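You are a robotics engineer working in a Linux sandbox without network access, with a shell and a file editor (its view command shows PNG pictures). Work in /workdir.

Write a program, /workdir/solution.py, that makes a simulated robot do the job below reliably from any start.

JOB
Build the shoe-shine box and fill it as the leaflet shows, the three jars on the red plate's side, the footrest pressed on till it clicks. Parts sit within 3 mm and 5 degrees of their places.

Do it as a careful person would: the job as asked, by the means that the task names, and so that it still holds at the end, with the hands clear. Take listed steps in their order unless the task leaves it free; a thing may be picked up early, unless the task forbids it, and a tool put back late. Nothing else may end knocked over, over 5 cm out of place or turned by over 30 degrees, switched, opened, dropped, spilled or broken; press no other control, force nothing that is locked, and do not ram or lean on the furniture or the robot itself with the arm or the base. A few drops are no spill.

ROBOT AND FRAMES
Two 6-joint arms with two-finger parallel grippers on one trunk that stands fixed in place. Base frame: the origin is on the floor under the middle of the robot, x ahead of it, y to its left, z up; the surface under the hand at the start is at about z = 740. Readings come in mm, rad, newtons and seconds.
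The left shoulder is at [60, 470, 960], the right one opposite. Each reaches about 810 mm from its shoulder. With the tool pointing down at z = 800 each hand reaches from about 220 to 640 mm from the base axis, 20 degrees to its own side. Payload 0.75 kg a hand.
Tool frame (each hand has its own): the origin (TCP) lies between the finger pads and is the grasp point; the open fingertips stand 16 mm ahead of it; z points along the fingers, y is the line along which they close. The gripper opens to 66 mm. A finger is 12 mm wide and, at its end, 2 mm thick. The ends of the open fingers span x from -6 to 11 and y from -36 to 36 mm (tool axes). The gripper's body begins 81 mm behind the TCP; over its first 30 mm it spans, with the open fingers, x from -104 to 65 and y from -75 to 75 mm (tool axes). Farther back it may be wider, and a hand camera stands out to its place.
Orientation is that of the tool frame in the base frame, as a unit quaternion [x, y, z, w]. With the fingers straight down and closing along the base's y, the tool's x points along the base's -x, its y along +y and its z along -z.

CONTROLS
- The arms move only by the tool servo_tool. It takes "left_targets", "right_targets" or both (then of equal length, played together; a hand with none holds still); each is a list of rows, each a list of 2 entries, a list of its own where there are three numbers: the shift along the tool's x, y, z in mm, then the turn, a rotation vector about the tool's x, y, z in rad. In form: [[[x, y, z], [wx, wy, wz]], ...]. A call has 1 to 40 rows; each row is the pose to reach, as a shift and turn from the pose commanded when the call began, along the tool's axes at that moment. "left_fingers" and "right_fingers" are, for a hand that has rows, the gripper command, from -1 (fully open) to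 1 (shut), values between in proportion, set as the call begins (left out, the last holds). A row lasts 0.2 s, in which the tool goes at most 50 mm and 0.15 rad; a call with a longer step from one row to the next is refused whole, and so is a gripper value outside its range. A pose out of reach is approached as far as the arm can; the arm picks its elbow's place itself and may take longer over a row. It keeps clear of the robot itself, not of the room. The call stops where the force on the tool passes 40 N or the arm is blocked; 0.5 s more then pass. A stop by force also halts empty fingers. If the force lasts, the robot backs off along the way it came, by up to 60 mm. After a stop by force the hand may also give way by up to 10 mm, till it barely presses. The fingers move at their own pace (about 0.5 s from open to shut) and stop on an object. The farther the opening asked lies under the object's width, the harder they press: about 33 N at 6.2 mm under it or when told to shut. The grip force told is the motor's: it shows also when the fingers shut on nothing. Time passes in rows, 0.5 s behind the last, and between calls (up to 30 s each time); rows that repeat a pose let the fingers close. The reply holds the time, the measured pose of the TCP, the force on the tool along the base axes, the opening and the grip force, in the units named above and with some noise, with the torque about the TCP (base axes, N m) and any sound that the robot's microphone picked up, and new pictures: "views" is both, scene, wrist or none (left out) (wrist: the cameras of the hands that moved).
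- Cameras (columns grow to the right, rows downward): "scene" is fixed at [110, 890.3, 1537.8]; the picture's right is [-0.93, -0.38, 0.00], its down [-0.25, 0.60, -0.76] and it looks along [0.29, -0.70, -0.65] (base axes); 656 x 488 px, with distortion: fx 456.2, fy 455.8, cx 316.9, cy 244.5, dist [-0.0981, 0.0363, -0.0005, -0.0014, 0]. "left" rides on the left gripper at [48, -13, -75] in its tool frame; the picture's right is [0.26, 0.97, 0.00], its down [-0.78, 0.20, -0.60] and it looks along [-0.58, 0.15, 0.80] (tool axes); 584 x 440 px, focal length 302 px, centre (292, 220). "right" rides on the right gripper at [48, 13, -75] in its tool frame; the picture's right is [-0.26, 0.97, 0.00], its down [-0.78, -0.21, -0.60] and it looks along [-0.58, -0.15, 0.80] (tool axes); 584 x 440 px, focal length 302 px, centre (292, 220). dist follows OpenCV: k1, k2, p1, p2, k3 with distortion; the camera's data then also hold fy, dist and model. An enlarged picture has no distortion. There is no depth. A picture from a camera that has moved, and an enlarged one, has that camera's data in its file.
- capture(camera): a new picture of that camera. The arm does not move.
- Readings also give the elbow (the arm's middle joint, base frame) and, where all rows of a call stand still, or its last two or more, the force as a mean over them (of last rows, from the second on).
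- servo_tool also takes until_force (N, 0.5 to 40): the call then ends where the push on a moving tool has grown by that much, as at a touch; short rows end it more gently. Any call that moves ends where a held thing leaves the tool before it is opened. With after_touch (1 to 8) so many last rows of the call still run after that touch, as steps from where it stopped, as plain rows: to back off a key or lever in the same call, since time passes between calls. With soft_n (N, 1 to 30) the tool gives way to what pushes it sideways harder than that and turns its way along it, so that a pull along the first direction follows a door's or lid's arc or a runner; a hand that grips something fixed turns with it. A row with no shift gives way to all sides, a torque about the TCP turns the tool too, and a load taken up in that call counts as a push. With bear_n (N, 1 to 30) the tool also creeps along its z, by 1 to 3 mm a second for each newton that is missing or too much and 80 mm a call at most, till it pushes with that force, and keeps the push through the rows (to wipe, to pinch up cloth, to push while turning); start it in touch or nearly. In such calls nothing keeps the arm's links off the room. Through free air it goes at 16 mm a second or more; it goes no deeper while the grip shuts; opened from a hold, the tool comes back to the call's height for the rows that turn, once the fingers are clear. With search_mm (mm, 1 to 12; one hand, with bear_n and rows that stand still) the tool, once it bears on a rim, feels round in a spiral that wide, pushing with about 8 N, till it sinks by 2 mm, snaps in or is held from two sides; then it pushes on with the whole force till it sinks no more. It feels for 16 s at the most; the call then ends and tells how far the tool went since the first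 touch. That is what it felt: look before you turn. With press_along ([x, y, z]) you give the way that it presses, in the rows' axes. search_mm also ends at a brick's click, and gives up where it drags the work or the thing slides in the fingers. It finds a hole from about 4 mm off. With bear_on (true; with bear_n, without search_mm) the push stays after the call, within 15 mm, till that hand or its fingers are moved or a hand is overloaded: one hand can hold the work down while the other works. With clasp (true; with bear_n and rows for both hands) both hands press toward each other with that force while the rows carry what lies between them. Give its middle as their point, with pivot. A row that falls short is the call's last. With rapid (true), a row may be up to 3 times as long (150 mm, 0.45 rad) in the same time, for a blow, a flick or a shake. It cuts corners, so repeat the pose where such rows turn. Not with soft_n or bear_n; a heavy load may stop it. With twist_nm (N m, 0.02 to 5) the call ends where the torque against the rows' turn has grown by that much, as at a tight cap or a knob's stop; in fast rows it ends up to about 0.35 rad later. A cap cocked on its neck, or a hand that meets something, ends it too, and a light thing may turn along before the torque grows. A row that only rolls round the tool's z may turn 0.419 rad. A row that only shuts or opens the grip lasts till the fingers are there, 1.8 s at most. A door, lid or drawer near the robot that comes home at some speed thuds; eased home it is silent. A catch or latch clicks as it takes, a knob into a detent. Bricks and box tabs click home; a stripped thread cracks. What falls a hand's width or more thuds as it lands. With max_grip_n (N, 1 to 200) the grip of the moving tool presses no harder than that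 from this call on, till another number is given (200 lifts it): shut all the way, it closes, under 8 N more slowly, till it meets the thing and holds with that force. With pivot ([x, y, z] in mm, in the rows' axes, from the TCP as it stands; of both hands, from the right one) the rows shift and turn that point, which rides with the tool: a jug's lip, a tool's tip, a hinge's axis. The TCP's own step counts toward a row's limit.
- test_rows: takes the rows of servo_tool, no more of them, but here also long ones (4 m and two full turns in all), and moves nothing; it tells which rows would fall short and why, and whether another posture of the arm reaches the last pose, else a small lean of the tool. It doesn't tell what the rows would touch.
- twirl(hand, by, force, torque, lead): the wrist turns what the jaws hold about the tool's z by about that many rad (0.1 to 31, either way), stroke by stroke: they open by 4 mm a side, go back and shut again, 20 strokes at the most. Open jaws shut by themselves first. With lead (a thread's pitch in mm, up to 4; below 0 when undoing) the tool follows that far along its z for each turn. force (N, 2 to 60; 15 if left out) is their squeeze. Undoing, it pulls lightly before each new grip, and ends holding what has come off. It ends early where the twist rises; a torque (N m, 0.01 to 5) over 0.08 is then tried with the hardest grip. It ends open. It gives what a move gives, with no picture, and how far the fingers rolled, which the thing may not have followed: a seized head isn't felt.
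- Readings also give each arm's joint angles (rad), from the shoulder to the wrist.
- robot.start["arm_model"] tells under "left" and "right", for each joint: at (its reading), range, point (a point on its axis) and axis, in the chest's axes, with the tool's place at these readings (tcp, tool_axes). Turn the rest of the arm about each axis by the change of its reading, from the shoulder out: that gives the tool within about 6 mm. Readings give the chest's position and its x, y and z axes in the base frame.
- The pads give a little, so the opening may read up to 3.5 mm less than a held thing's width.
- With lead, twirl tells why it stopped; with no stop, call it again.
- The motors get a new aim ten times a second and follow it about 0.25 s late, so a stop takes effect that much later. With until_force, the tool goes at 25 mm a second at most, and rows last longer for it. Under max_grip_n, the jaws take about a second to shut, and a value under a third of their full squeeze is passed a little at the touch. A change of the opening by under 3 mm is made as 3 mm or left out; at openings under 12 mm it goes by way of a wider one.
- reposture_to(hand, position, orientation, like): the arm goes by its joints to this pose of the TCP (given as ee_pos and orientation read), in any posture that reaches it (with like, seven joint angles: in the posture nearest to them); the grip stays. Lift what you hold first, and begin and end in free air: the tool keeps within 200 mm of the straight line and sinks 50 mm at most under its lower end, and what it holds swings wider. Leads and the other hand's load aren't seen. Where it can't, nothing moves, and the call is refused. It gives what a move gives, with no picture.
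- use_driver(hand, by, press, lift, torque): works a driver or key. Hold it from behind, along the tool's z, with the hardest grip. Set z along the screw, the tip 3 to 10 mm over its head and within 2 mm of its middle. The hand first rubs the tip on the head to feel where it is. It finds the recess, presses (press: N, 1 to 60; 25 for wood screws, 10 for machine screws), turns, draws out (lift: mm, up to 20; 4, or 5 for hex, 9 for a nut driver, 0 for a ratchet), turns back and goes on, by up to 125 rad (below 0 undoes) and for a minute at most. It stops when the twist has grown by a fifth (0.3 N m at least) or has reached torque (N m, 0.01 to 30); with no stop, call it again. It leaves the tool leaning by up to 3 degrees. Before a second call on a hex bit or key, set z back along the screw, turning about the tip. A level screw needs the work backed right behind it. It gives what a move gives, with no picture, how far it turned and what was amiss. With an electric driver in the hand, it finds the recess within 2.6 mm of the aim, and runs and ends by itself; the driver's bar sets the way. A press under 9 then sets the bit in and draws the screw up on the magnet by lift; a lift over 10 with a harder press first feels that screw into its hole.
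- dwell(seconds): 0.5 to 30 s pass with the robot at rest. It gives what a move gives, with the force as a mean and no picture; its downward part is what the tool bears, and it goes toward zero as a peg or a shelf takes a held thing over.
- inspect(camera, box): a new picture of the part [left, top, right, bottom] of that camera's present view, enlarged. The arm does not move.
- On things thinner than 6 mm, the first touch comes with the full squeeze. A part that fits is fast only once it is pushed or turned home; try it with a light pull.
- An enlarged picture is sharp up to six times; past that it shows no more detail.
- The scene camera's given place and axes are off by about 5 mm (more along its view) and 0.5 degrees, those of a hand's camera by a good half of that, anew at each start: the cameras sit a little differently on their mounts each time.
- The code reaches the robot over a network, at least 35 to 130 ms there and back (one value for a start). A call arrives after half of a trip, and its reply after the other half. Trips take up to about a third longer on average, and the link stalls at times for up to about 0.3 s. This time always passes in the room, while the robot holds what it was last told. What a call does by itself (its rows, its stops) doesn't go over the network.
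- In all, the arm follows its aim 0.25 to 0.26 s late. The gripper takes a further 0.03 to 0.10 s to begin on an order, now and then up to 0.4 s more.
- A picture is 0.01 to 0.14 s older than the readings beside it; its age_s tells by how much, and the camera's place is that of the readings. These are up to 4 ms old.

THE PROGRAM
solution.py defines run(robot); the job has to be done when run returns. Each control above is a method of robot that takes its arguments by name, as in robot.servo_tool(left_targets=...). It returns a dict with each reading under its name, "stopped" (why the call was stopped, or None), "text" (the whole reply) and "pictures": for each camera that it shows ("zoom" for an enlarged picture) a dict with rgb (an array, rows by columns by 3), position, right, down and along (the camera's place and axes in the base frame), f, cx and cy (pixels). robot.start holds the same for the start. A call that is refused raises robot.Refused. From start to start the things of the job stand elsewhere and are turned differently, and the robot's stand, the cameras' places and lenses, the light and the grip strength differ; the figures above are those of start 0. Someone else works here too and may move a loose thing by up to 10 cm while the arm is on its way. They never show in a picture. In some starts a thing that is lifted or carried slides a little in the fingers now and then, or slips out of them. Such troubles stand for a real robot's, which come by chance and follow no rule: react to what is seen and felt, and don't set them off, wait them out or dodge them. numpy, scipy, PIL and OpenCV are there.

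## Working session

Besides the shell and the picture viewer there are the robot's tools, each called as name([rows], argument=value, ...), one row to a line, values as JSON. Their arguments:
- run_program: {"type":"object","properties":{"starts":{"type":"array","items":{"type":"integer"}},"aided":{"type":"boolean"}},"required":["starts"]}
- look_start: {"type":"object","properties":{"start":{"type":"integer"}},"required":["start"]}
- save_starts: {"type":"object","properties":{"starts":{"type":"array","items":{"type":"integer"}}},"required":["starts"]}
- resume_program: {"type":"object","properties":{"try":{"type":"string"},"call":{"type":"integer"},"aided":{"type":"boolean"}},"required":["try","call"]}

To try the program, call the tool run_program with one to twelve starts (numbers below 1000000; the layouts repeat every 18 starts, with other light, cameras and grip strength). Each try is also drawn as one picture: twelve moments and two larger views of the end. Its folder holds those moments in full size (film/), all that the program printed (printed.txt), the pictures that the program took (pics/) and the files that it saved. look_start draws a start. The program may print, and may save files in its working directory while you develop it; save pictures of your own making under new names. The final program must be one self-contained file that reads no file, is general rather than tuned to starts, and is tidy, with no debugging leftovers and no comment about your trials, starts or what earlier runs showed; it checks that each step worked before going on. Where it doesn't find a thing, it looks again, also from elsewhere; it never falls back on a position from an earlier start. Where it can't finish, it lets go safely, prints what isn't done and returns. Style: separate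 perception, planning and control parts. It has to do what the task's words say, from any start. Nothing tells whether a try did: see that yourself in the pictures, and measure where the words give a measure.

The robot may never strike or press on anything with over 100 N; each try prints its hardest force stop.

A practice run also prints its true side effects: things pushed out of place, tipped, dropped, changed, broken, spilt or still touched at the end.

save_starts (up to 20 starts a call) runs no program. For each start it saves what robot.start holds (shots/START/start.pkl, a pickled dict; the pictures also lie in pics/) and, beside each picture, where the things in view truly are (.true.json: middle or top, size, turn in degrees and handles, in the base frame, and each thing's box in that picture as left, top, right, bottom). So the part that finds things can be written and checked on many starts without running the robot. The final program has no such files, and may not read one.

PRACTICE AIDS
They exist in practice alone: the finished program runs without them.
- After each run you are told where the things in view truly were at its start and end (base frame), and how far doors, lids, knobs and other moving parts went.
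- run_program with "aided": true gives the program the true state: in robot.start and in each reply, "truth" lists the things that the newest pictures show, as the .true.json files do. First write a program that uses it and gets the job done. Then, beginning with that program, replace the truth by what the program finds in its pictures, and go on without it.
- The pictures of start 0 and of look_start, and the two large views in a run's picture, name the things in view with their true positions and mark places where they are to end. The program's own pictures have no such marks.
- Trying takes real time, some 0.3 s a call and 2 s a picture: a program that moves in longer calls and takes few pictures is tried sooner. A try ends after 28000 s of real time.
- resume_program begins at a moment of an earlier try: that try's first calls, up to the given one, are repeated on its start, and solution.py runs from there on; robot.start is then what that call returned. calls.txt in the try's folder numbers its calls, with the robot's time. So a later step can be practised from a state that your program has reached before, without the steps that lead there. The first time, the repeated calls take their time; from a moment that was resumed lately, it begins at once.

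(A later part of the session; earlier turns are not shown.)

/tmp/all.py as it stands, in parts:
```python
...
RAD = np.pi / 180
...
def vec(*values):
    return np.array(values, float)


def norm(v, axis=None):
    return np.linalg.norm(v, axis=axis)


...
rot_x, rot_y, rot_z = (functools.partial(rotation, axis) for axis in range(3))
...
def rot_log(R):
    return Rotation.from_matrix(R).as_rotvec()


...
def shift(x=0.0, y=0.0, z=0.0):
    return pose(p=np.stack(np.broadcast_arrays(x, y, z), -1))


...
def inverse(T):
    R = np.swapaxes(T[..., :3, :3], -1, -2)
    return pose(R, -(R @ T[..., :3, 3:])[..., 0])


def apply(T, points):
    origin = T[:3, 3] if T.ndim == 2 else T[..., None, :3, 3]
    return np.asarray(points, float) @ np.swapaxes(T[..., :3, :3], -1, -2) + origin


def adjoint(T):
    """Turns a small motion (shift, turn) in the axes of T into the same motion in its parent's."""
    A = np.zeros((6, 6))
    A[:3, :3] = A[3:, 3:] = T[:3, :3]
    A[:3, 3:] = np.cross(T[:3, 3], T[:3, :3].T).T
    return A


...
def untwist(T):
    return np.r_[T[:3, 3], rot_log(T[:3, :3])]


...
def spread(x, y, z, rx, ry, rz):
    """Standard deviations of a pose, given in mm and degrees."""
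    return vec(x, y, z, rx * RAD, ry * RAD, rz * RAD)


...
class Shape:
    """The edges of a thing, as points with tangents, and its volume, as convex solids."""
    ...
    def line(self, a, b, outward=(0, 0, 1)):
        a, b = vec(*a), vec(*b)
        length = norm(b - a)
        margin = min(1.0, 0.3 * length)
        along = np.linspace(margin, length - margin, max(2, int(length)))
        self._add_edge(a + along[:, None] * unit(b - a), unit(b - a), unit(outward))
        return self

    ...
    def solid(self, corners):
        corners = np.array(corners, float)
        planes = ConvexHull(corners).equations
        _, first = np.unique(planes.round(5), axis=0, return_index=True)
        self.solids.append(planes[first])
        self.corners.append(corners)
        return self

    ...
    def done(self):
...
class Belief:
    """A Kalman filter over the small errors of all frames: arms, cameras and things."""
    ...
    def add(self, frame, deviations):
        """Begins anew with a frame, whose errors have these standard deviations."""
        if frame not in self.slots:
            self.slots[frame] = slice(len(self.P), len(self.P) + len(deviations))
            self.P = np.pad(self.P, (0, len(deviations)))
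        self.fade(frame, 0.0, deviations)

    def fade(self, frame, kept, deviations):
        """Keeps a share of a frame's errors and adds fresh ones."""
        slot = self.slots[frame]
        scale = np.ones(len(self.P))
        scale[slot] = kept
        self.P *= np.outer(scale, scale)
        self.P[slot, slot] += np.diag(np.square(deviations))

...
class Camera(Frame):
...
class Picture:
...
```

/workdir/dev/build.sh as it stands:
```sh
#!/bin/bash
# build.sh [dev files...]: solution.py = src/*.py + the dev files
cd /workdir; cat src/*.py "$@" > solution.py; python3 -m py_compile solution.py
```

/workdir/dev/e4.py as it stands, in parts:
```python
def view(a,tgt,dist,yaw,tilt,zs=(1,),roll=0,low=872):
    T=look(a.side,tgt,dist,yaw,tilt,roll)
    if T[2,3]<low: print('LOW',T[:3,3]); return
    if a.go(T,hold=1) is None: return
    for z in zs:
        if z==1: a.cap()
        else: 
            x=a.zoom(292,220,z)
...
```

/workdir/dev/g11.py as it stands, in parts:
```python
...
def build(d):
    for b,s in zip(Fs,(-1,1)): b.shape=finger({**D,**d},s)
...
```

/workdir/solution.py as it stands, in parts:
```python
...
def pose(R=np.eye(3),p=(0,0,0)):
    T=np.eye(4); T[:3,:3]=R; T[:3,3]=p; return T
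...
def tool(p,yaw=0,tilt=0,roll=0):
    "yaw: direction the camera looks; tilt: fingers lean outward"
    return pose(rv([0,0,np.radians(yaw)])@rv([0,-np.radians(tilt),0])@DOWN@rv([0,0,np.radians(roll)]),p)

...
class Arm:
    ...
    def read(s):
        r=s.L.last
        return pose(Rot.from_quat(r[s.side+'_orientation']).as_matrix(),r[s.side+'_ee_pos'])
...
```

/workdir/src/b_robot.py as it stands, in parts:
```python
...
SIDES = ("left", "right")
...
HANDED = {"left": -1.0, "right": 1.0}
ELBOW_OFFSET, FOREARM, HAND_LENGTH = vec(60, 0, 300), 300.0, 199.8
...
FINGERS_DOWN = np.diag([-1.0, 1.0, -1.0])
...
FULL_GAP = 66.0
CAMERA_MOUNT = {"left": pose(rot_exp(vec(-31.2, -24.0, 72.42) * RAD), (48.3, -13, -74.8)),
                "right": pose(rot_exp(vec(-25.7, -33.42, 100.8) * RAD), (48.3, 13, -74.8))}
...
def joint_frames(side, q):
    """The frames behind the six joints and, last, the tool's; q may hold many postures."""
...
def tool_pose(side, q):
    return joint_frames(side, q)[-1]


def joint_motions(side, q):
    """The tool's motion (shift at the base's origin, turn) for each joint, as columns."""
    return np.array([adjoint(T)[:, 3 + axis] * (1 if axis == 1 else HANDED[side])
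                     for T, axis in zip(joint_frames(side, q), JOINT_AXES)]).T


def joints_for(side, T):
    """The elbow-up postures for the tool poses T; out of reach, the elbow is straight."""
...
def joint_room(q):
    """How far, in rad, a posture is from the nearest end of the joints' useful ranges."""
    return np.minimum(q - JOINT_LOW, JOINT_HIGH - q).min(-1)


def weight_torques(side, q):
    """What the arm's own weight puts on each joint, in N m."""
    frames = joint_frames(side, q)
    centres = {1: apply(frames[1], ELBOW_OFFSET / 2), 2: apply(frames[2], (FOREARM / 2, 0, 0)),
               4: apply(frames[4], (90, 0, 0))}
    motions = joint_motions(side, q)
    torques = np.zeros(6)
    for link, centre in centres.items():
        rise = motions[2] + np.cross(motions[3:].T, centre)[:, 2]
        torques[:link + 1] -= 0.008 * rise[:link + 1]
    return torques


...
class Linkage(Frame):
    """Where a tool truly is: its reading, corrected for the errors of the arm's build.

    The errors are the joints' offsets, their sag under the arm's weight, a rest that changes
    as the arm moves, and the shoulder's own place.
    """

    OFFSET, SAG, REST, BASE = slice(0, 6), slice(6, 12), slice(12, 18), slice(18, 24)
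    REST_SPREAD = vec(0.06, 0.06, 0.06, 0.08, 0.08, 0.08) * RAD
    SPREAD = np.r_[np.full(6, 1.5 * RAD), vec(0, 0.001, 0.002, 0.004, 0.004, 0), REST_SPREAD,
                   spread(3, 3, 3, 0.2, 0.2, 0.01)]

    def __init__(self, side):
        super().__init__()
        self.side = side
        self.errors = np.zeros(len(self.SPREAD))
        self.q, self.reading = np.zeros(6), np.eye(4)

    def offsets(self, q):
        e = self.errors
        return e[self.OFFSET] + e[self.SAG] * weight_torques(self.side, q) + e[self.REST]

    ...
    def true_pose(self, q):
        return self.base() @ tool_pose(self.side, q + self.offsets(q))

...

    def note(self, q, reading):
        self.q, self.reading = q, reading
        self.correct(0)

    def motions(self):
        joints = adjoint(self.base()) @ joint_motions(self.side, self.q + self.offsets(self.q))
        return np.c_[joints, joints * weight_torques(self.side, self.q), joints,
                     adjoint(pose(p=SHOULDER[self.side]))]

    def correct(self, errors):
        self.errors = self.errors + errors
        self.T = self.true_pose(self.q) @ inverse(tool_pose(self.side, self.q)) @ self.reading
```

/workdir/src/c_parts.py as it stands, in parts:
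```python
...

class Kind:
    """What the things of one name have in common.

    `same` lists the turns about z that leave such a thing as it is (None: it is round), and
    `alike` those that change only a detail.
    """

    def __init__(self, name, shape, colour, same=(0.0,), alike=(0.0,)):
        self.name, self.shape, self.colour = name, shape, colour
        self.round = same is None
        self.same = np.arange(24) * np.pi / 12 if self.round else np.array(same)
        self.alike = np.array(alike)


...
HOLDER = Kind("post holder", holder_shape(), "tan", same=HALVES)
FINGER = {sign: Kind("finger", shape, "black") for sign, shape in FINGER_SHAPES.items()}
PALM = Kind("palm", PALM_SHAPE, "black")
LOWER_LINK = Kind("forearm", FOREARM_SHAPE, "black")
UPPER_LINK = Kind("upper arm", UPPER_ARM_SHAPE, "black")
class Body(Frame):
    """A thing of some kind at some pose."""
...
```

```bash
cd /workdir
python3 - <<'E'
s=open('/workdir/src/b_robot.py').read()
s=s.replace("REST_SPREAD = vec(0.06, 0.06, 0.06, 0.08, 0.08, 0.08) * RAD","REST_SPREAD = vec(0.04, 0.04, 0.05, 0.07, 0.07, 0.07) * RAD")
s=s.replace("self.q, self.reading = np.zeros(6), np.eye(4)","self.q = np.zeros(6)")
s=s.replace('''    def note(self, q, reading):
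        self.q, self.reading = q, reading
        self.correct(0)
''','''    def note(self, q, belief):
        """Takes new joint readings; the rest of the error fades with the way gone."""
        kept, fresh = np.ones(len(self.errors)), np.zeros(len(self.errors))
        kept[self.REST] = np.exp(-norm(q - self.q))
        fresh[self.REST] = self.REST_SPREAD * np.sqrt(1 - kept[self.REST] ** 2)
        belief.fade(self, kept, fresh)
        self.q = q
        self.correct(self.errors * (kept - 1))
''')
s=s.replace("self.T = self.true_pose(self.q) @ inverse(tool_pose(self.side, self.q)) @ self.reading","self.T = self.true_pose(self.q)")
s=s.replace('''def weight_torques(side, q):
    """What the arm's own weight puts on each joint, in N m."""
    frames = joint_frames(side, q)
    centres = {1: apply(frames[1], ELBOW_OFFSET / 2), 2: apply(frames[2], (FOREARM / 2, 0, 0)),
               4: apply(frames[4], (90, 0, 0))}
    motions = joint_motions(side, q)
    torques = np.zeros(6)
    for link, centre in centres.items():
        rise = motions[2] + np.cross(motions[3:].T, centre)[:, 2]
        torques[:link + 1] -= 0.008 * rise[:link + 1]
    return torques
''','''def weight_torques(q):
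    """What the arm's own weight puts on each joint, in N m."""
    _, shoulder, elbow, roll, pitch, _ = np.moveaxis(q, -1, 0)
    sin, cos = np.sin(shoulder + elbow), np.cos(shoulder + elbow)
    hand = 90 * (sin * np.cos(pitch) + cos * np.cos(roll) * np.sin(pitch))
    forearm = hand + 1.5 * FOREARM * sin
    upper = forearm + 2.5 * (ELBOW_OFFSET[0] * np.cos(shoulder) + ELBOW_OFFSET[2] * np.sin(shoulder))
    wrist = 90 * (sin * np.cos(roll) * np.cos(pitch) + cos * np.sin(pitch))
    return 0.008 * np.stack([0 * hand, upper, forearm, -90 * sin * np.sin(roll) * np.sin(pitch), wrist, 0 * hand], -1)


def tool_turn(heading, lean):
    """The tool's axes with the fingers down and leaning forward, toward the compass `heading`."""
    return rot_z(heading) @ rot_y(-np.asarray(lean)) @ FINGERS_DOWN
''')
s=s.replace("weight_torques(self.side, q)","weight_torques(q)").replace("weight_torques(self.side, self.q)","weight_torques(self.q)")
open('/workdir/src/b_robot.py','w').write(s)
s=open('/workdir/src/c_parts.py').read()
s=s.replace('''class Kind:''','''def leaflet_shape():
    sheet = np.array([(0, -215, 2), (0, 215, 2), (147, 215, 257), (147, -215, 257)])
    shape = Shape().solid(np.r_[sheet, sheet + (4, 0, -2)])
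    for a, b in zip(sheet, np.roll(sheet, 1, axis=0)):
        shape.line(a, b, (a + b) / 2 - sheet.mean(0))
    return shape.done()


class Kind:''')
s=s.replace('''FINGER = {sign''','''LEAFLET = Kind("leaflet", leaflet_shape(), "white")
FINGER = {sign''')
open('/workdir/src/c_parts.py','w').write(s)
E
cat > src/j_control.py <<'E'


# ======================================================================================
# Control: the arms
# ======================================================================================

class Arm:
    """One arm, steered by its joints so that their sag and friction can be allowed for."""

    STEP, TURN = 45.0, 0.14
    SCATTER = vec(0.8, 2.0, 1.5, 0.8, 0.8, 0.8) * 1e-3

    def __init__(self, rig, side):
        self.rig, self.side = rig, side
        self.tool = Linkage(side)
        self.camera = Camera(CAMERA_MOUNT[side], self.tool)
        self.fingers = {sign: Body(FINGER[sign], parent=self.tool) for sign in (-1, 1)}
        self.links = {1: Body(UPPER_LINK), 2: Body(LOWER_LINK)}
        self.bodies = [*self.fingers.values(), Body(PALM, parent=self.tool), *self.links.values()]
        rig.belief.add(self.tool, Linkage.SPREAD)
        rig.belief.add(self.camera, spread(2.3, 2.3, 2.3, 0.18, 0.18, 0.18))
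        self.aim, self.heading = None, np.ones(6)
        self.trim = {1: np.zeros(6), -1: np.zeros(6)}
        self.gap, self.force, self.held = FULL_GAP, np.zeros(3), None

    @property
    def q(self):
        return self.tool.q

    def note(self, reply):
        side = self.side
        q = np.delete(reply[side + "_joint angles"], 2)
        T = pose(Rotation.from_quat(reply[side + "_orientation"]).as_matrix(), reply[side + "_ee_pos"])
        weight = 1 / vec(0.12, 0.12, 0.12, 1e-3, 1e-3, 1e-3)
        J = adjoint(inverse(T)) @ joint_motions(side, q) * weight[:, None]
        miss = untwist(inverse(tool_pose(side, q)) @ T) * weight
        self.tool.note(q + np.linalg.solve(J.T @ J + np.eye(6) / 4e-4 ** 2, J.T @ miss), self.rig.belief)
        self.gap, self.force = reply[side + "_finger_gap"], vec(*reply[side + "_ft_force"])
        for sign, finger in self.fingers.items():
            finger.T = shift(y=sign * self.gap / 2)
        frames = joint_frames(side, self.q + self.tool.offsets(self.q))
        for k, link in self.links.items():
            link.T = frames[k]

    def lag(self, q, heading):
        """How far each joint's aim has to lead it while it moves that way."""
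        load = weight_torques(q)[1]
        middle = vec(0, -3.8 - 3 * load, -6.5, 0, -0.9, 0)
        half = vec(2.5, 10.8 + 1.3 * load, 6.5, 2.6, 3.4, 2.0)
        return 1e-3 * (middle + heading * half) + np.where(heading > 0, self.trim[1], self.trim[-1])

    def take_over(self):
        """Sets the robot's aim anew, after it has dropped the last one."""
        self.aim = self.q + self.lag(self.q, self.heading) * 0.5
        T = tool_pose(self.side, self.aim)
        try:
            self.rig.call("reposture_to", hand=self.side, position=T[:3, 3].tolist(),
                          orientation=Rotation.from_matrix(T[:3, :3]).as_quat().tolist(),
                          like=np.insert(self.aim, 2, 0).tolist())
        except self.rig.robot.Refused:
            self.aim = self.q.copy()

    def send(self, aims, hold=1, **options):
        """Plays joint aims as rows; tells whether the arm went through all of them."""
        rows, last = [], self.aim
        for aim in aims:
            step = untwist(inverse(tool_pose(self.side, last)) @ tool_pose(self.side, aim))
            count = int(1.1 * max(norm(step[:3]) / self.STEP, norm(step[3:]) / self.TURN)) + 1
            rows += list(np.linspace(last, aim, count + 1)[1:])
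            last = aim
        rows += [last] * hold
        for first in range(0, len(rows), 40):
            batch = np.array(rows[first:first + 40])
            steps = [untwist(T) for T in inverse(tool_pose(self.side, self.aim)) @ tool_pose(self.side, batch)]
            options[self.side + "_targets"] = [[d[:3].tolist(), d[3:].tolist()] for d in steps]
            reply = self.rig.call("servo_tool", **options)
            self.aim = batch[-1]
            if reply["stopped"] or any("out of reach" in key for key in reply):
                self.take_over()
                return False
        return True

    def follow(self, path, free=True, hold=1, **options):
        """Moves through postures. After a `free` move, one that touched nothing, it learns the lags."""
        if self.aim is None:
            self.take_over()
        start, aims = self.q, []
        turning, aim = start.copy(), self.aim.copy()
        for q in path:
            moves = (q - turning) * self.heading
            self.heading = np.where(moves < -3e-4, -self.heading, self.heading)
            active = np.abs(moves) > 3e-4
            turning = np.where(active, q, turning)
            aim = np.where(active, q + self.lag(q, self.heading), aim)
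            aims.append(aim)
        if not self.send(aims, hold, **options):
            return False
        if free:
            miss = self.aim - self.q - self.lag(self.q, self.heading)
            gain = np.where(np.abs(self.q - start) > 1.5e-3, 0.5, 0.0)
            for way, trim in self.trim.items():
                trim += miss * gain * np.where(self.heading == way, 1.0, 0.3)
        return True

    def settle(self, goal, points, tolerance, tries=8):
        """Nudges the tool until `points` (tool frame) are where they would be at the pose `goal`."""
        for attempt in range(tries + 1):
            wanted, present = apply(goal, points), apply(self.tool.T, points)
            miss = np.r_[((wanted - present) * (1, 1, 0.4)).ravel() / np.sqrt(len(points)),
                         20 * rot_log(goal[:3, :3] @ self.tool.T[:3, :3].T)]
            if norm(miss) < tolerance or attempt == tries:
                break
            motions = self.tool.motions()[:, :6]
            J = np.vstack([(motions[:3] + np.cross(motions[3:].T, p).T) * vec(1, 1, 0.4)[:, None]
                           / np.sqrt(len(points)) for p in present] + [20 * motions[3:]])
            step = self._best_nudge(J, miss)
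            if not step.any():
                break
            onward = step * self.heading > 0
            self.heading = np.where(step == 0, self.heading, np.sign(step))
            aim = np.where(onward, self.aim + step, self.q + step + self.lag(self.q, self.heading))
            if not self.send([np.where(step == 0, self.aim, aim)], hold=0):
                break
        return norm(miss)

    def _best_nudge(self, J, miss):
        """The joint steps that leave the least miss, counting the scatter that each one brings."""
        best, least = np.zeros(6), miss @ miss
        for used in itertools.product((False, True), repeat=6):
            used, step = np.array(used), np.zeros(6)
            step[used] = np.linalg.solve(J[:, used].T @ J[:, used] + 400 * np.eye(used.sum()), J[:, used].T @ miss)
            scatter = self.SCATTER * used * np.where(step * self.heading > 0, 1.0, 1.5) * norm(J, 0)
            left = norm(miss - J @ step) ** 2 + 0.3 * scatter @ scatter
            if left < least:
                best, least = step, left
        return best


class Rig:
    """The robot: its two arms and their cameras."""

    def __init__(self, robot):
        self.robot, self.belief = robot, Belief()
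        self.arms = [Arm(self, side) for side in SIDES]
        self.note(robot.start)

    def note(self, reply):
        if "left_ee_pos" in reply:
            for arm in self.arms:
                arm.note(reply)

    def call(self, control, **arguments):
        reply = getattr(self.robot, control)(**arguments)
        self.note(reply)
        return reply

    def other(self, arm):
        return self.arms[arm is self.arms[0]]

    def picture(self, arm, box=None):
        """A picture from a hand's camera, or an enlarged one of the part `box` of its view."""
        if box is None:
            return Picture(self.call("capture", camera=arm.side)["pictures"][arm.side], arm.camera)
        return Picture(self.call("inspect", camera=arm.side, box=box)["pictures"]["zoom"], arm.camera)
E
cat > dev/rec.py <<'E'


# ---- dev only: records calls and pictures
import json, time, pickle, os, sys, traceback
class Recorder:
    def __init__(s, robot, first=0):
        s.r = robot; s.n = first; s.f = open('log.jsonl', 'w'); s.start = robot.start; s.Refused = robot.Refused; s.extra = {}
        s.rec('start', {}, robot.start)
    def rec(s, name, kw, r):
        d = {k: v for k, v in r.items() if k not in ('pictures', 'arm_model', 'text')}
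        for c, p in r.get('pictures', {}).items():
            cv2.imwrite(f'p{s.n:04d}_{c}.png', p['rgb'][:, :, ::-1], [cv2.IMWRITE_PNG_COMPRESSION, 3])
        d['pics'] = {c: {k: v for k, v in p.items() if k != 'rgb'} for c, p in r.get('pictures', {}).items()}
        s.f.write(json.dumps(dict(n=s.n, call=name, kw=kw, r=d), default=lambda o: o.tolist()) + '\n'); s.f.flush()
    def __getattr__(s, name):
        if name.startswith('__'): raise AttributeError(name)
        def f(**kw):
            r = getattr(s.r, name)(**kw); s.n += 1; s.rec(name, kw, r); return r
        return f
_send = Arm.send
def _logged_send(self, aims, hold=1, **o):
    q0, a0 = self.q.copy(), self.aim.copy(); ok = _send(self, aims, hold, **o)
    with open('aims.jsonl', 'a') as f: f.write(json.dumps(dict(n=self.rig.robot.n, side=self.side, q0=q0.tolist(), a0=a0.tolist(), q=self.q.tolist(), a=self.aim.tolist(), h=self.heading.tolist(), ok=ok, rows=len(aims))) + '\n')
    return ok
Arm.send = _logged_send
E
cat > dev/x1.py <<'E'
SURVEY={'left':[(400,100,960,-25,0),(470,180,950,-50,10),(330,200,950,0,-10),(400,380,980,0,5),(430,520,980,-20,0),(450,300,960,50,0),(330,200,980,5,35)],
'right':[(400,-60,960,30,0),(330,-250,960,0,-10),(480,-200,970,20,10),(480,-400,970,0,10),(600,-300,970,25,15),(560,-120,960,50,20),(520,-450,970,70,0),(420,-300,970,-50,10)]}
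def jmove(arm,T):
    q=joints_for(arm.side,T); assert joint_room(q)>0,(T[:3,3],q)
    return arm.follow(np.linspace(arm.q,q,3)[1:])
def run(robot):
    rig=Rig(Recorder(robot)); L,R=rig.arms
    park=lambda a: jmove(a,pose(tool_turn(0,0),(330,-HANDED[a.side]*450,1030)))
    park(R)
    for a in rig.arms:
        for x,y,z,h,l in SURVEY[a.side]:
            jmove(a,pose(tool_turn(h*RAD,l*RAD),(x,y,z))); rig.picture(a)
        park(a)
    rng=np.random.default_rng(int(abs(robot.start['left_ee_pos'][0])*10)); out=[]
    for k in range(6):
        a=rig.arms[k%2]
        while True:
            T=pose(tool_turn(rng.choice([0,HANDED[a.side]*90])*RAD,rng.uniform(0,45)*RAD),(rng.uniform(400,580),-HANDED[a.side]*rng.uniform(100,200),905))
            if joint_room(joints_for(a.side,T))>.05 and joint_room(joints_for(a.side,shift(z=40)@T))>.02: break
        jmove(a,shift(z=40)@T); a.follow(joints_for(a.side,shift(z=np.array([25,10,0.]))@T))
        P=apply(inverse(T),[T[:3,3]-(0,0,45)]); e0=apply(a.tool.T,P)[0]-apply(T,P)[0]; n=rig.robot.n
        m=a.settle(T,P,0.25); out.append((e0.round(1).tolist(),round(float(m),2),rig.robot.n-n))
        q=joints_for(a.side,shift(z=-4)@a.tool.T); p=apply(a.tool.T,P)[0]; a.follow([q]); out[-1]+=((apply(a.tool.T,P)[0]-p).round(1).tolist(),)
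        park(a)
    print(out)
E
dev/build.sh dev/rec.py dev/x1.py; python3 - <<'E'
exec(open('/workdir/dev/off.py').read()); exec(open('/workdir/dev/x1.py').read())
for s in SIDES:
    for x,y,z,h,l in SURVEY[s]:
        q=joints_for(s,pose(tool_turn(h*RAD,l*RAD),(x,y,z))); print(s,q,round(joint_room(q),2),np.abs(tool_pose(s,q)[:3,3]-(x,y,z)).max().round(3))
q=vec(.3,.2,1.2,.5,1.,.2)
def U(q):
    f=joint_frames('right',q); return .008*(apply(f[1],ELBOW_OFFSET/2)[2]+apply(f[2],(150,0,0))[2]+apply(f[4],(90,0,0))[2])
print(weight_torques(q),np.array([-(U(q+1e-5*e)-U(q))/1e-5 for e in np.eye(6)]))
E
```

```text
left [0.83 0.53 1.13 0.   1.48 0.39] 0.59 0.0
left [ 0.6   0.41  1.37  0.05  1.19 -0.29] 0.71 0.0
left [0.73 0.21 1.68 0.12 1.39 0.7 ] 0.71 0.0
left [ 0.27 -0.04  1.9  -0.03  1.21  0.28] 0.8 0.0
left [-0.13  0.08  1.75 -0.    1.32 -0.48] 0.77 0.0
left [0.41 0.26 1.56 0.   1.32 1.28] 0.78 0.0
left [ 1.06 -0.05  2.03 -0.67  1.    1.48] 0.67 0.0
right [0.88 0.67 0.9  0.   1.57 0.35] 0.4 0.0
right [0.63 0.11 1.79 0.1  1.39 0.6 ] 0.71 0.0
right [ 0.59  0.39  1.34 -0.04  1.24  0.25] 0.73 0.0
right [ 0.18  0.15  1.7  -0.03  1.12  0.19] 0.82 0.0
right [ 0.29  0.58  1.04  0.04  1.26 -0.15] 0.54 0.0
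right [ 0.58  0.73  0.83  0.1   1.25 -0.31] 0.33 0.0
right [ 0.04  0.37  1.36 -0.    1.41 -1.18] 0.69 0.0
right [ 0.53  0.14  1.7  -0.18  1.27  1.45] 0.83 0.0
[ 0.    6.39  4.02 -0.29  0.44  0.  ] [-0.    6.39  4.02 -0.29  0.44 -0.  ]
```

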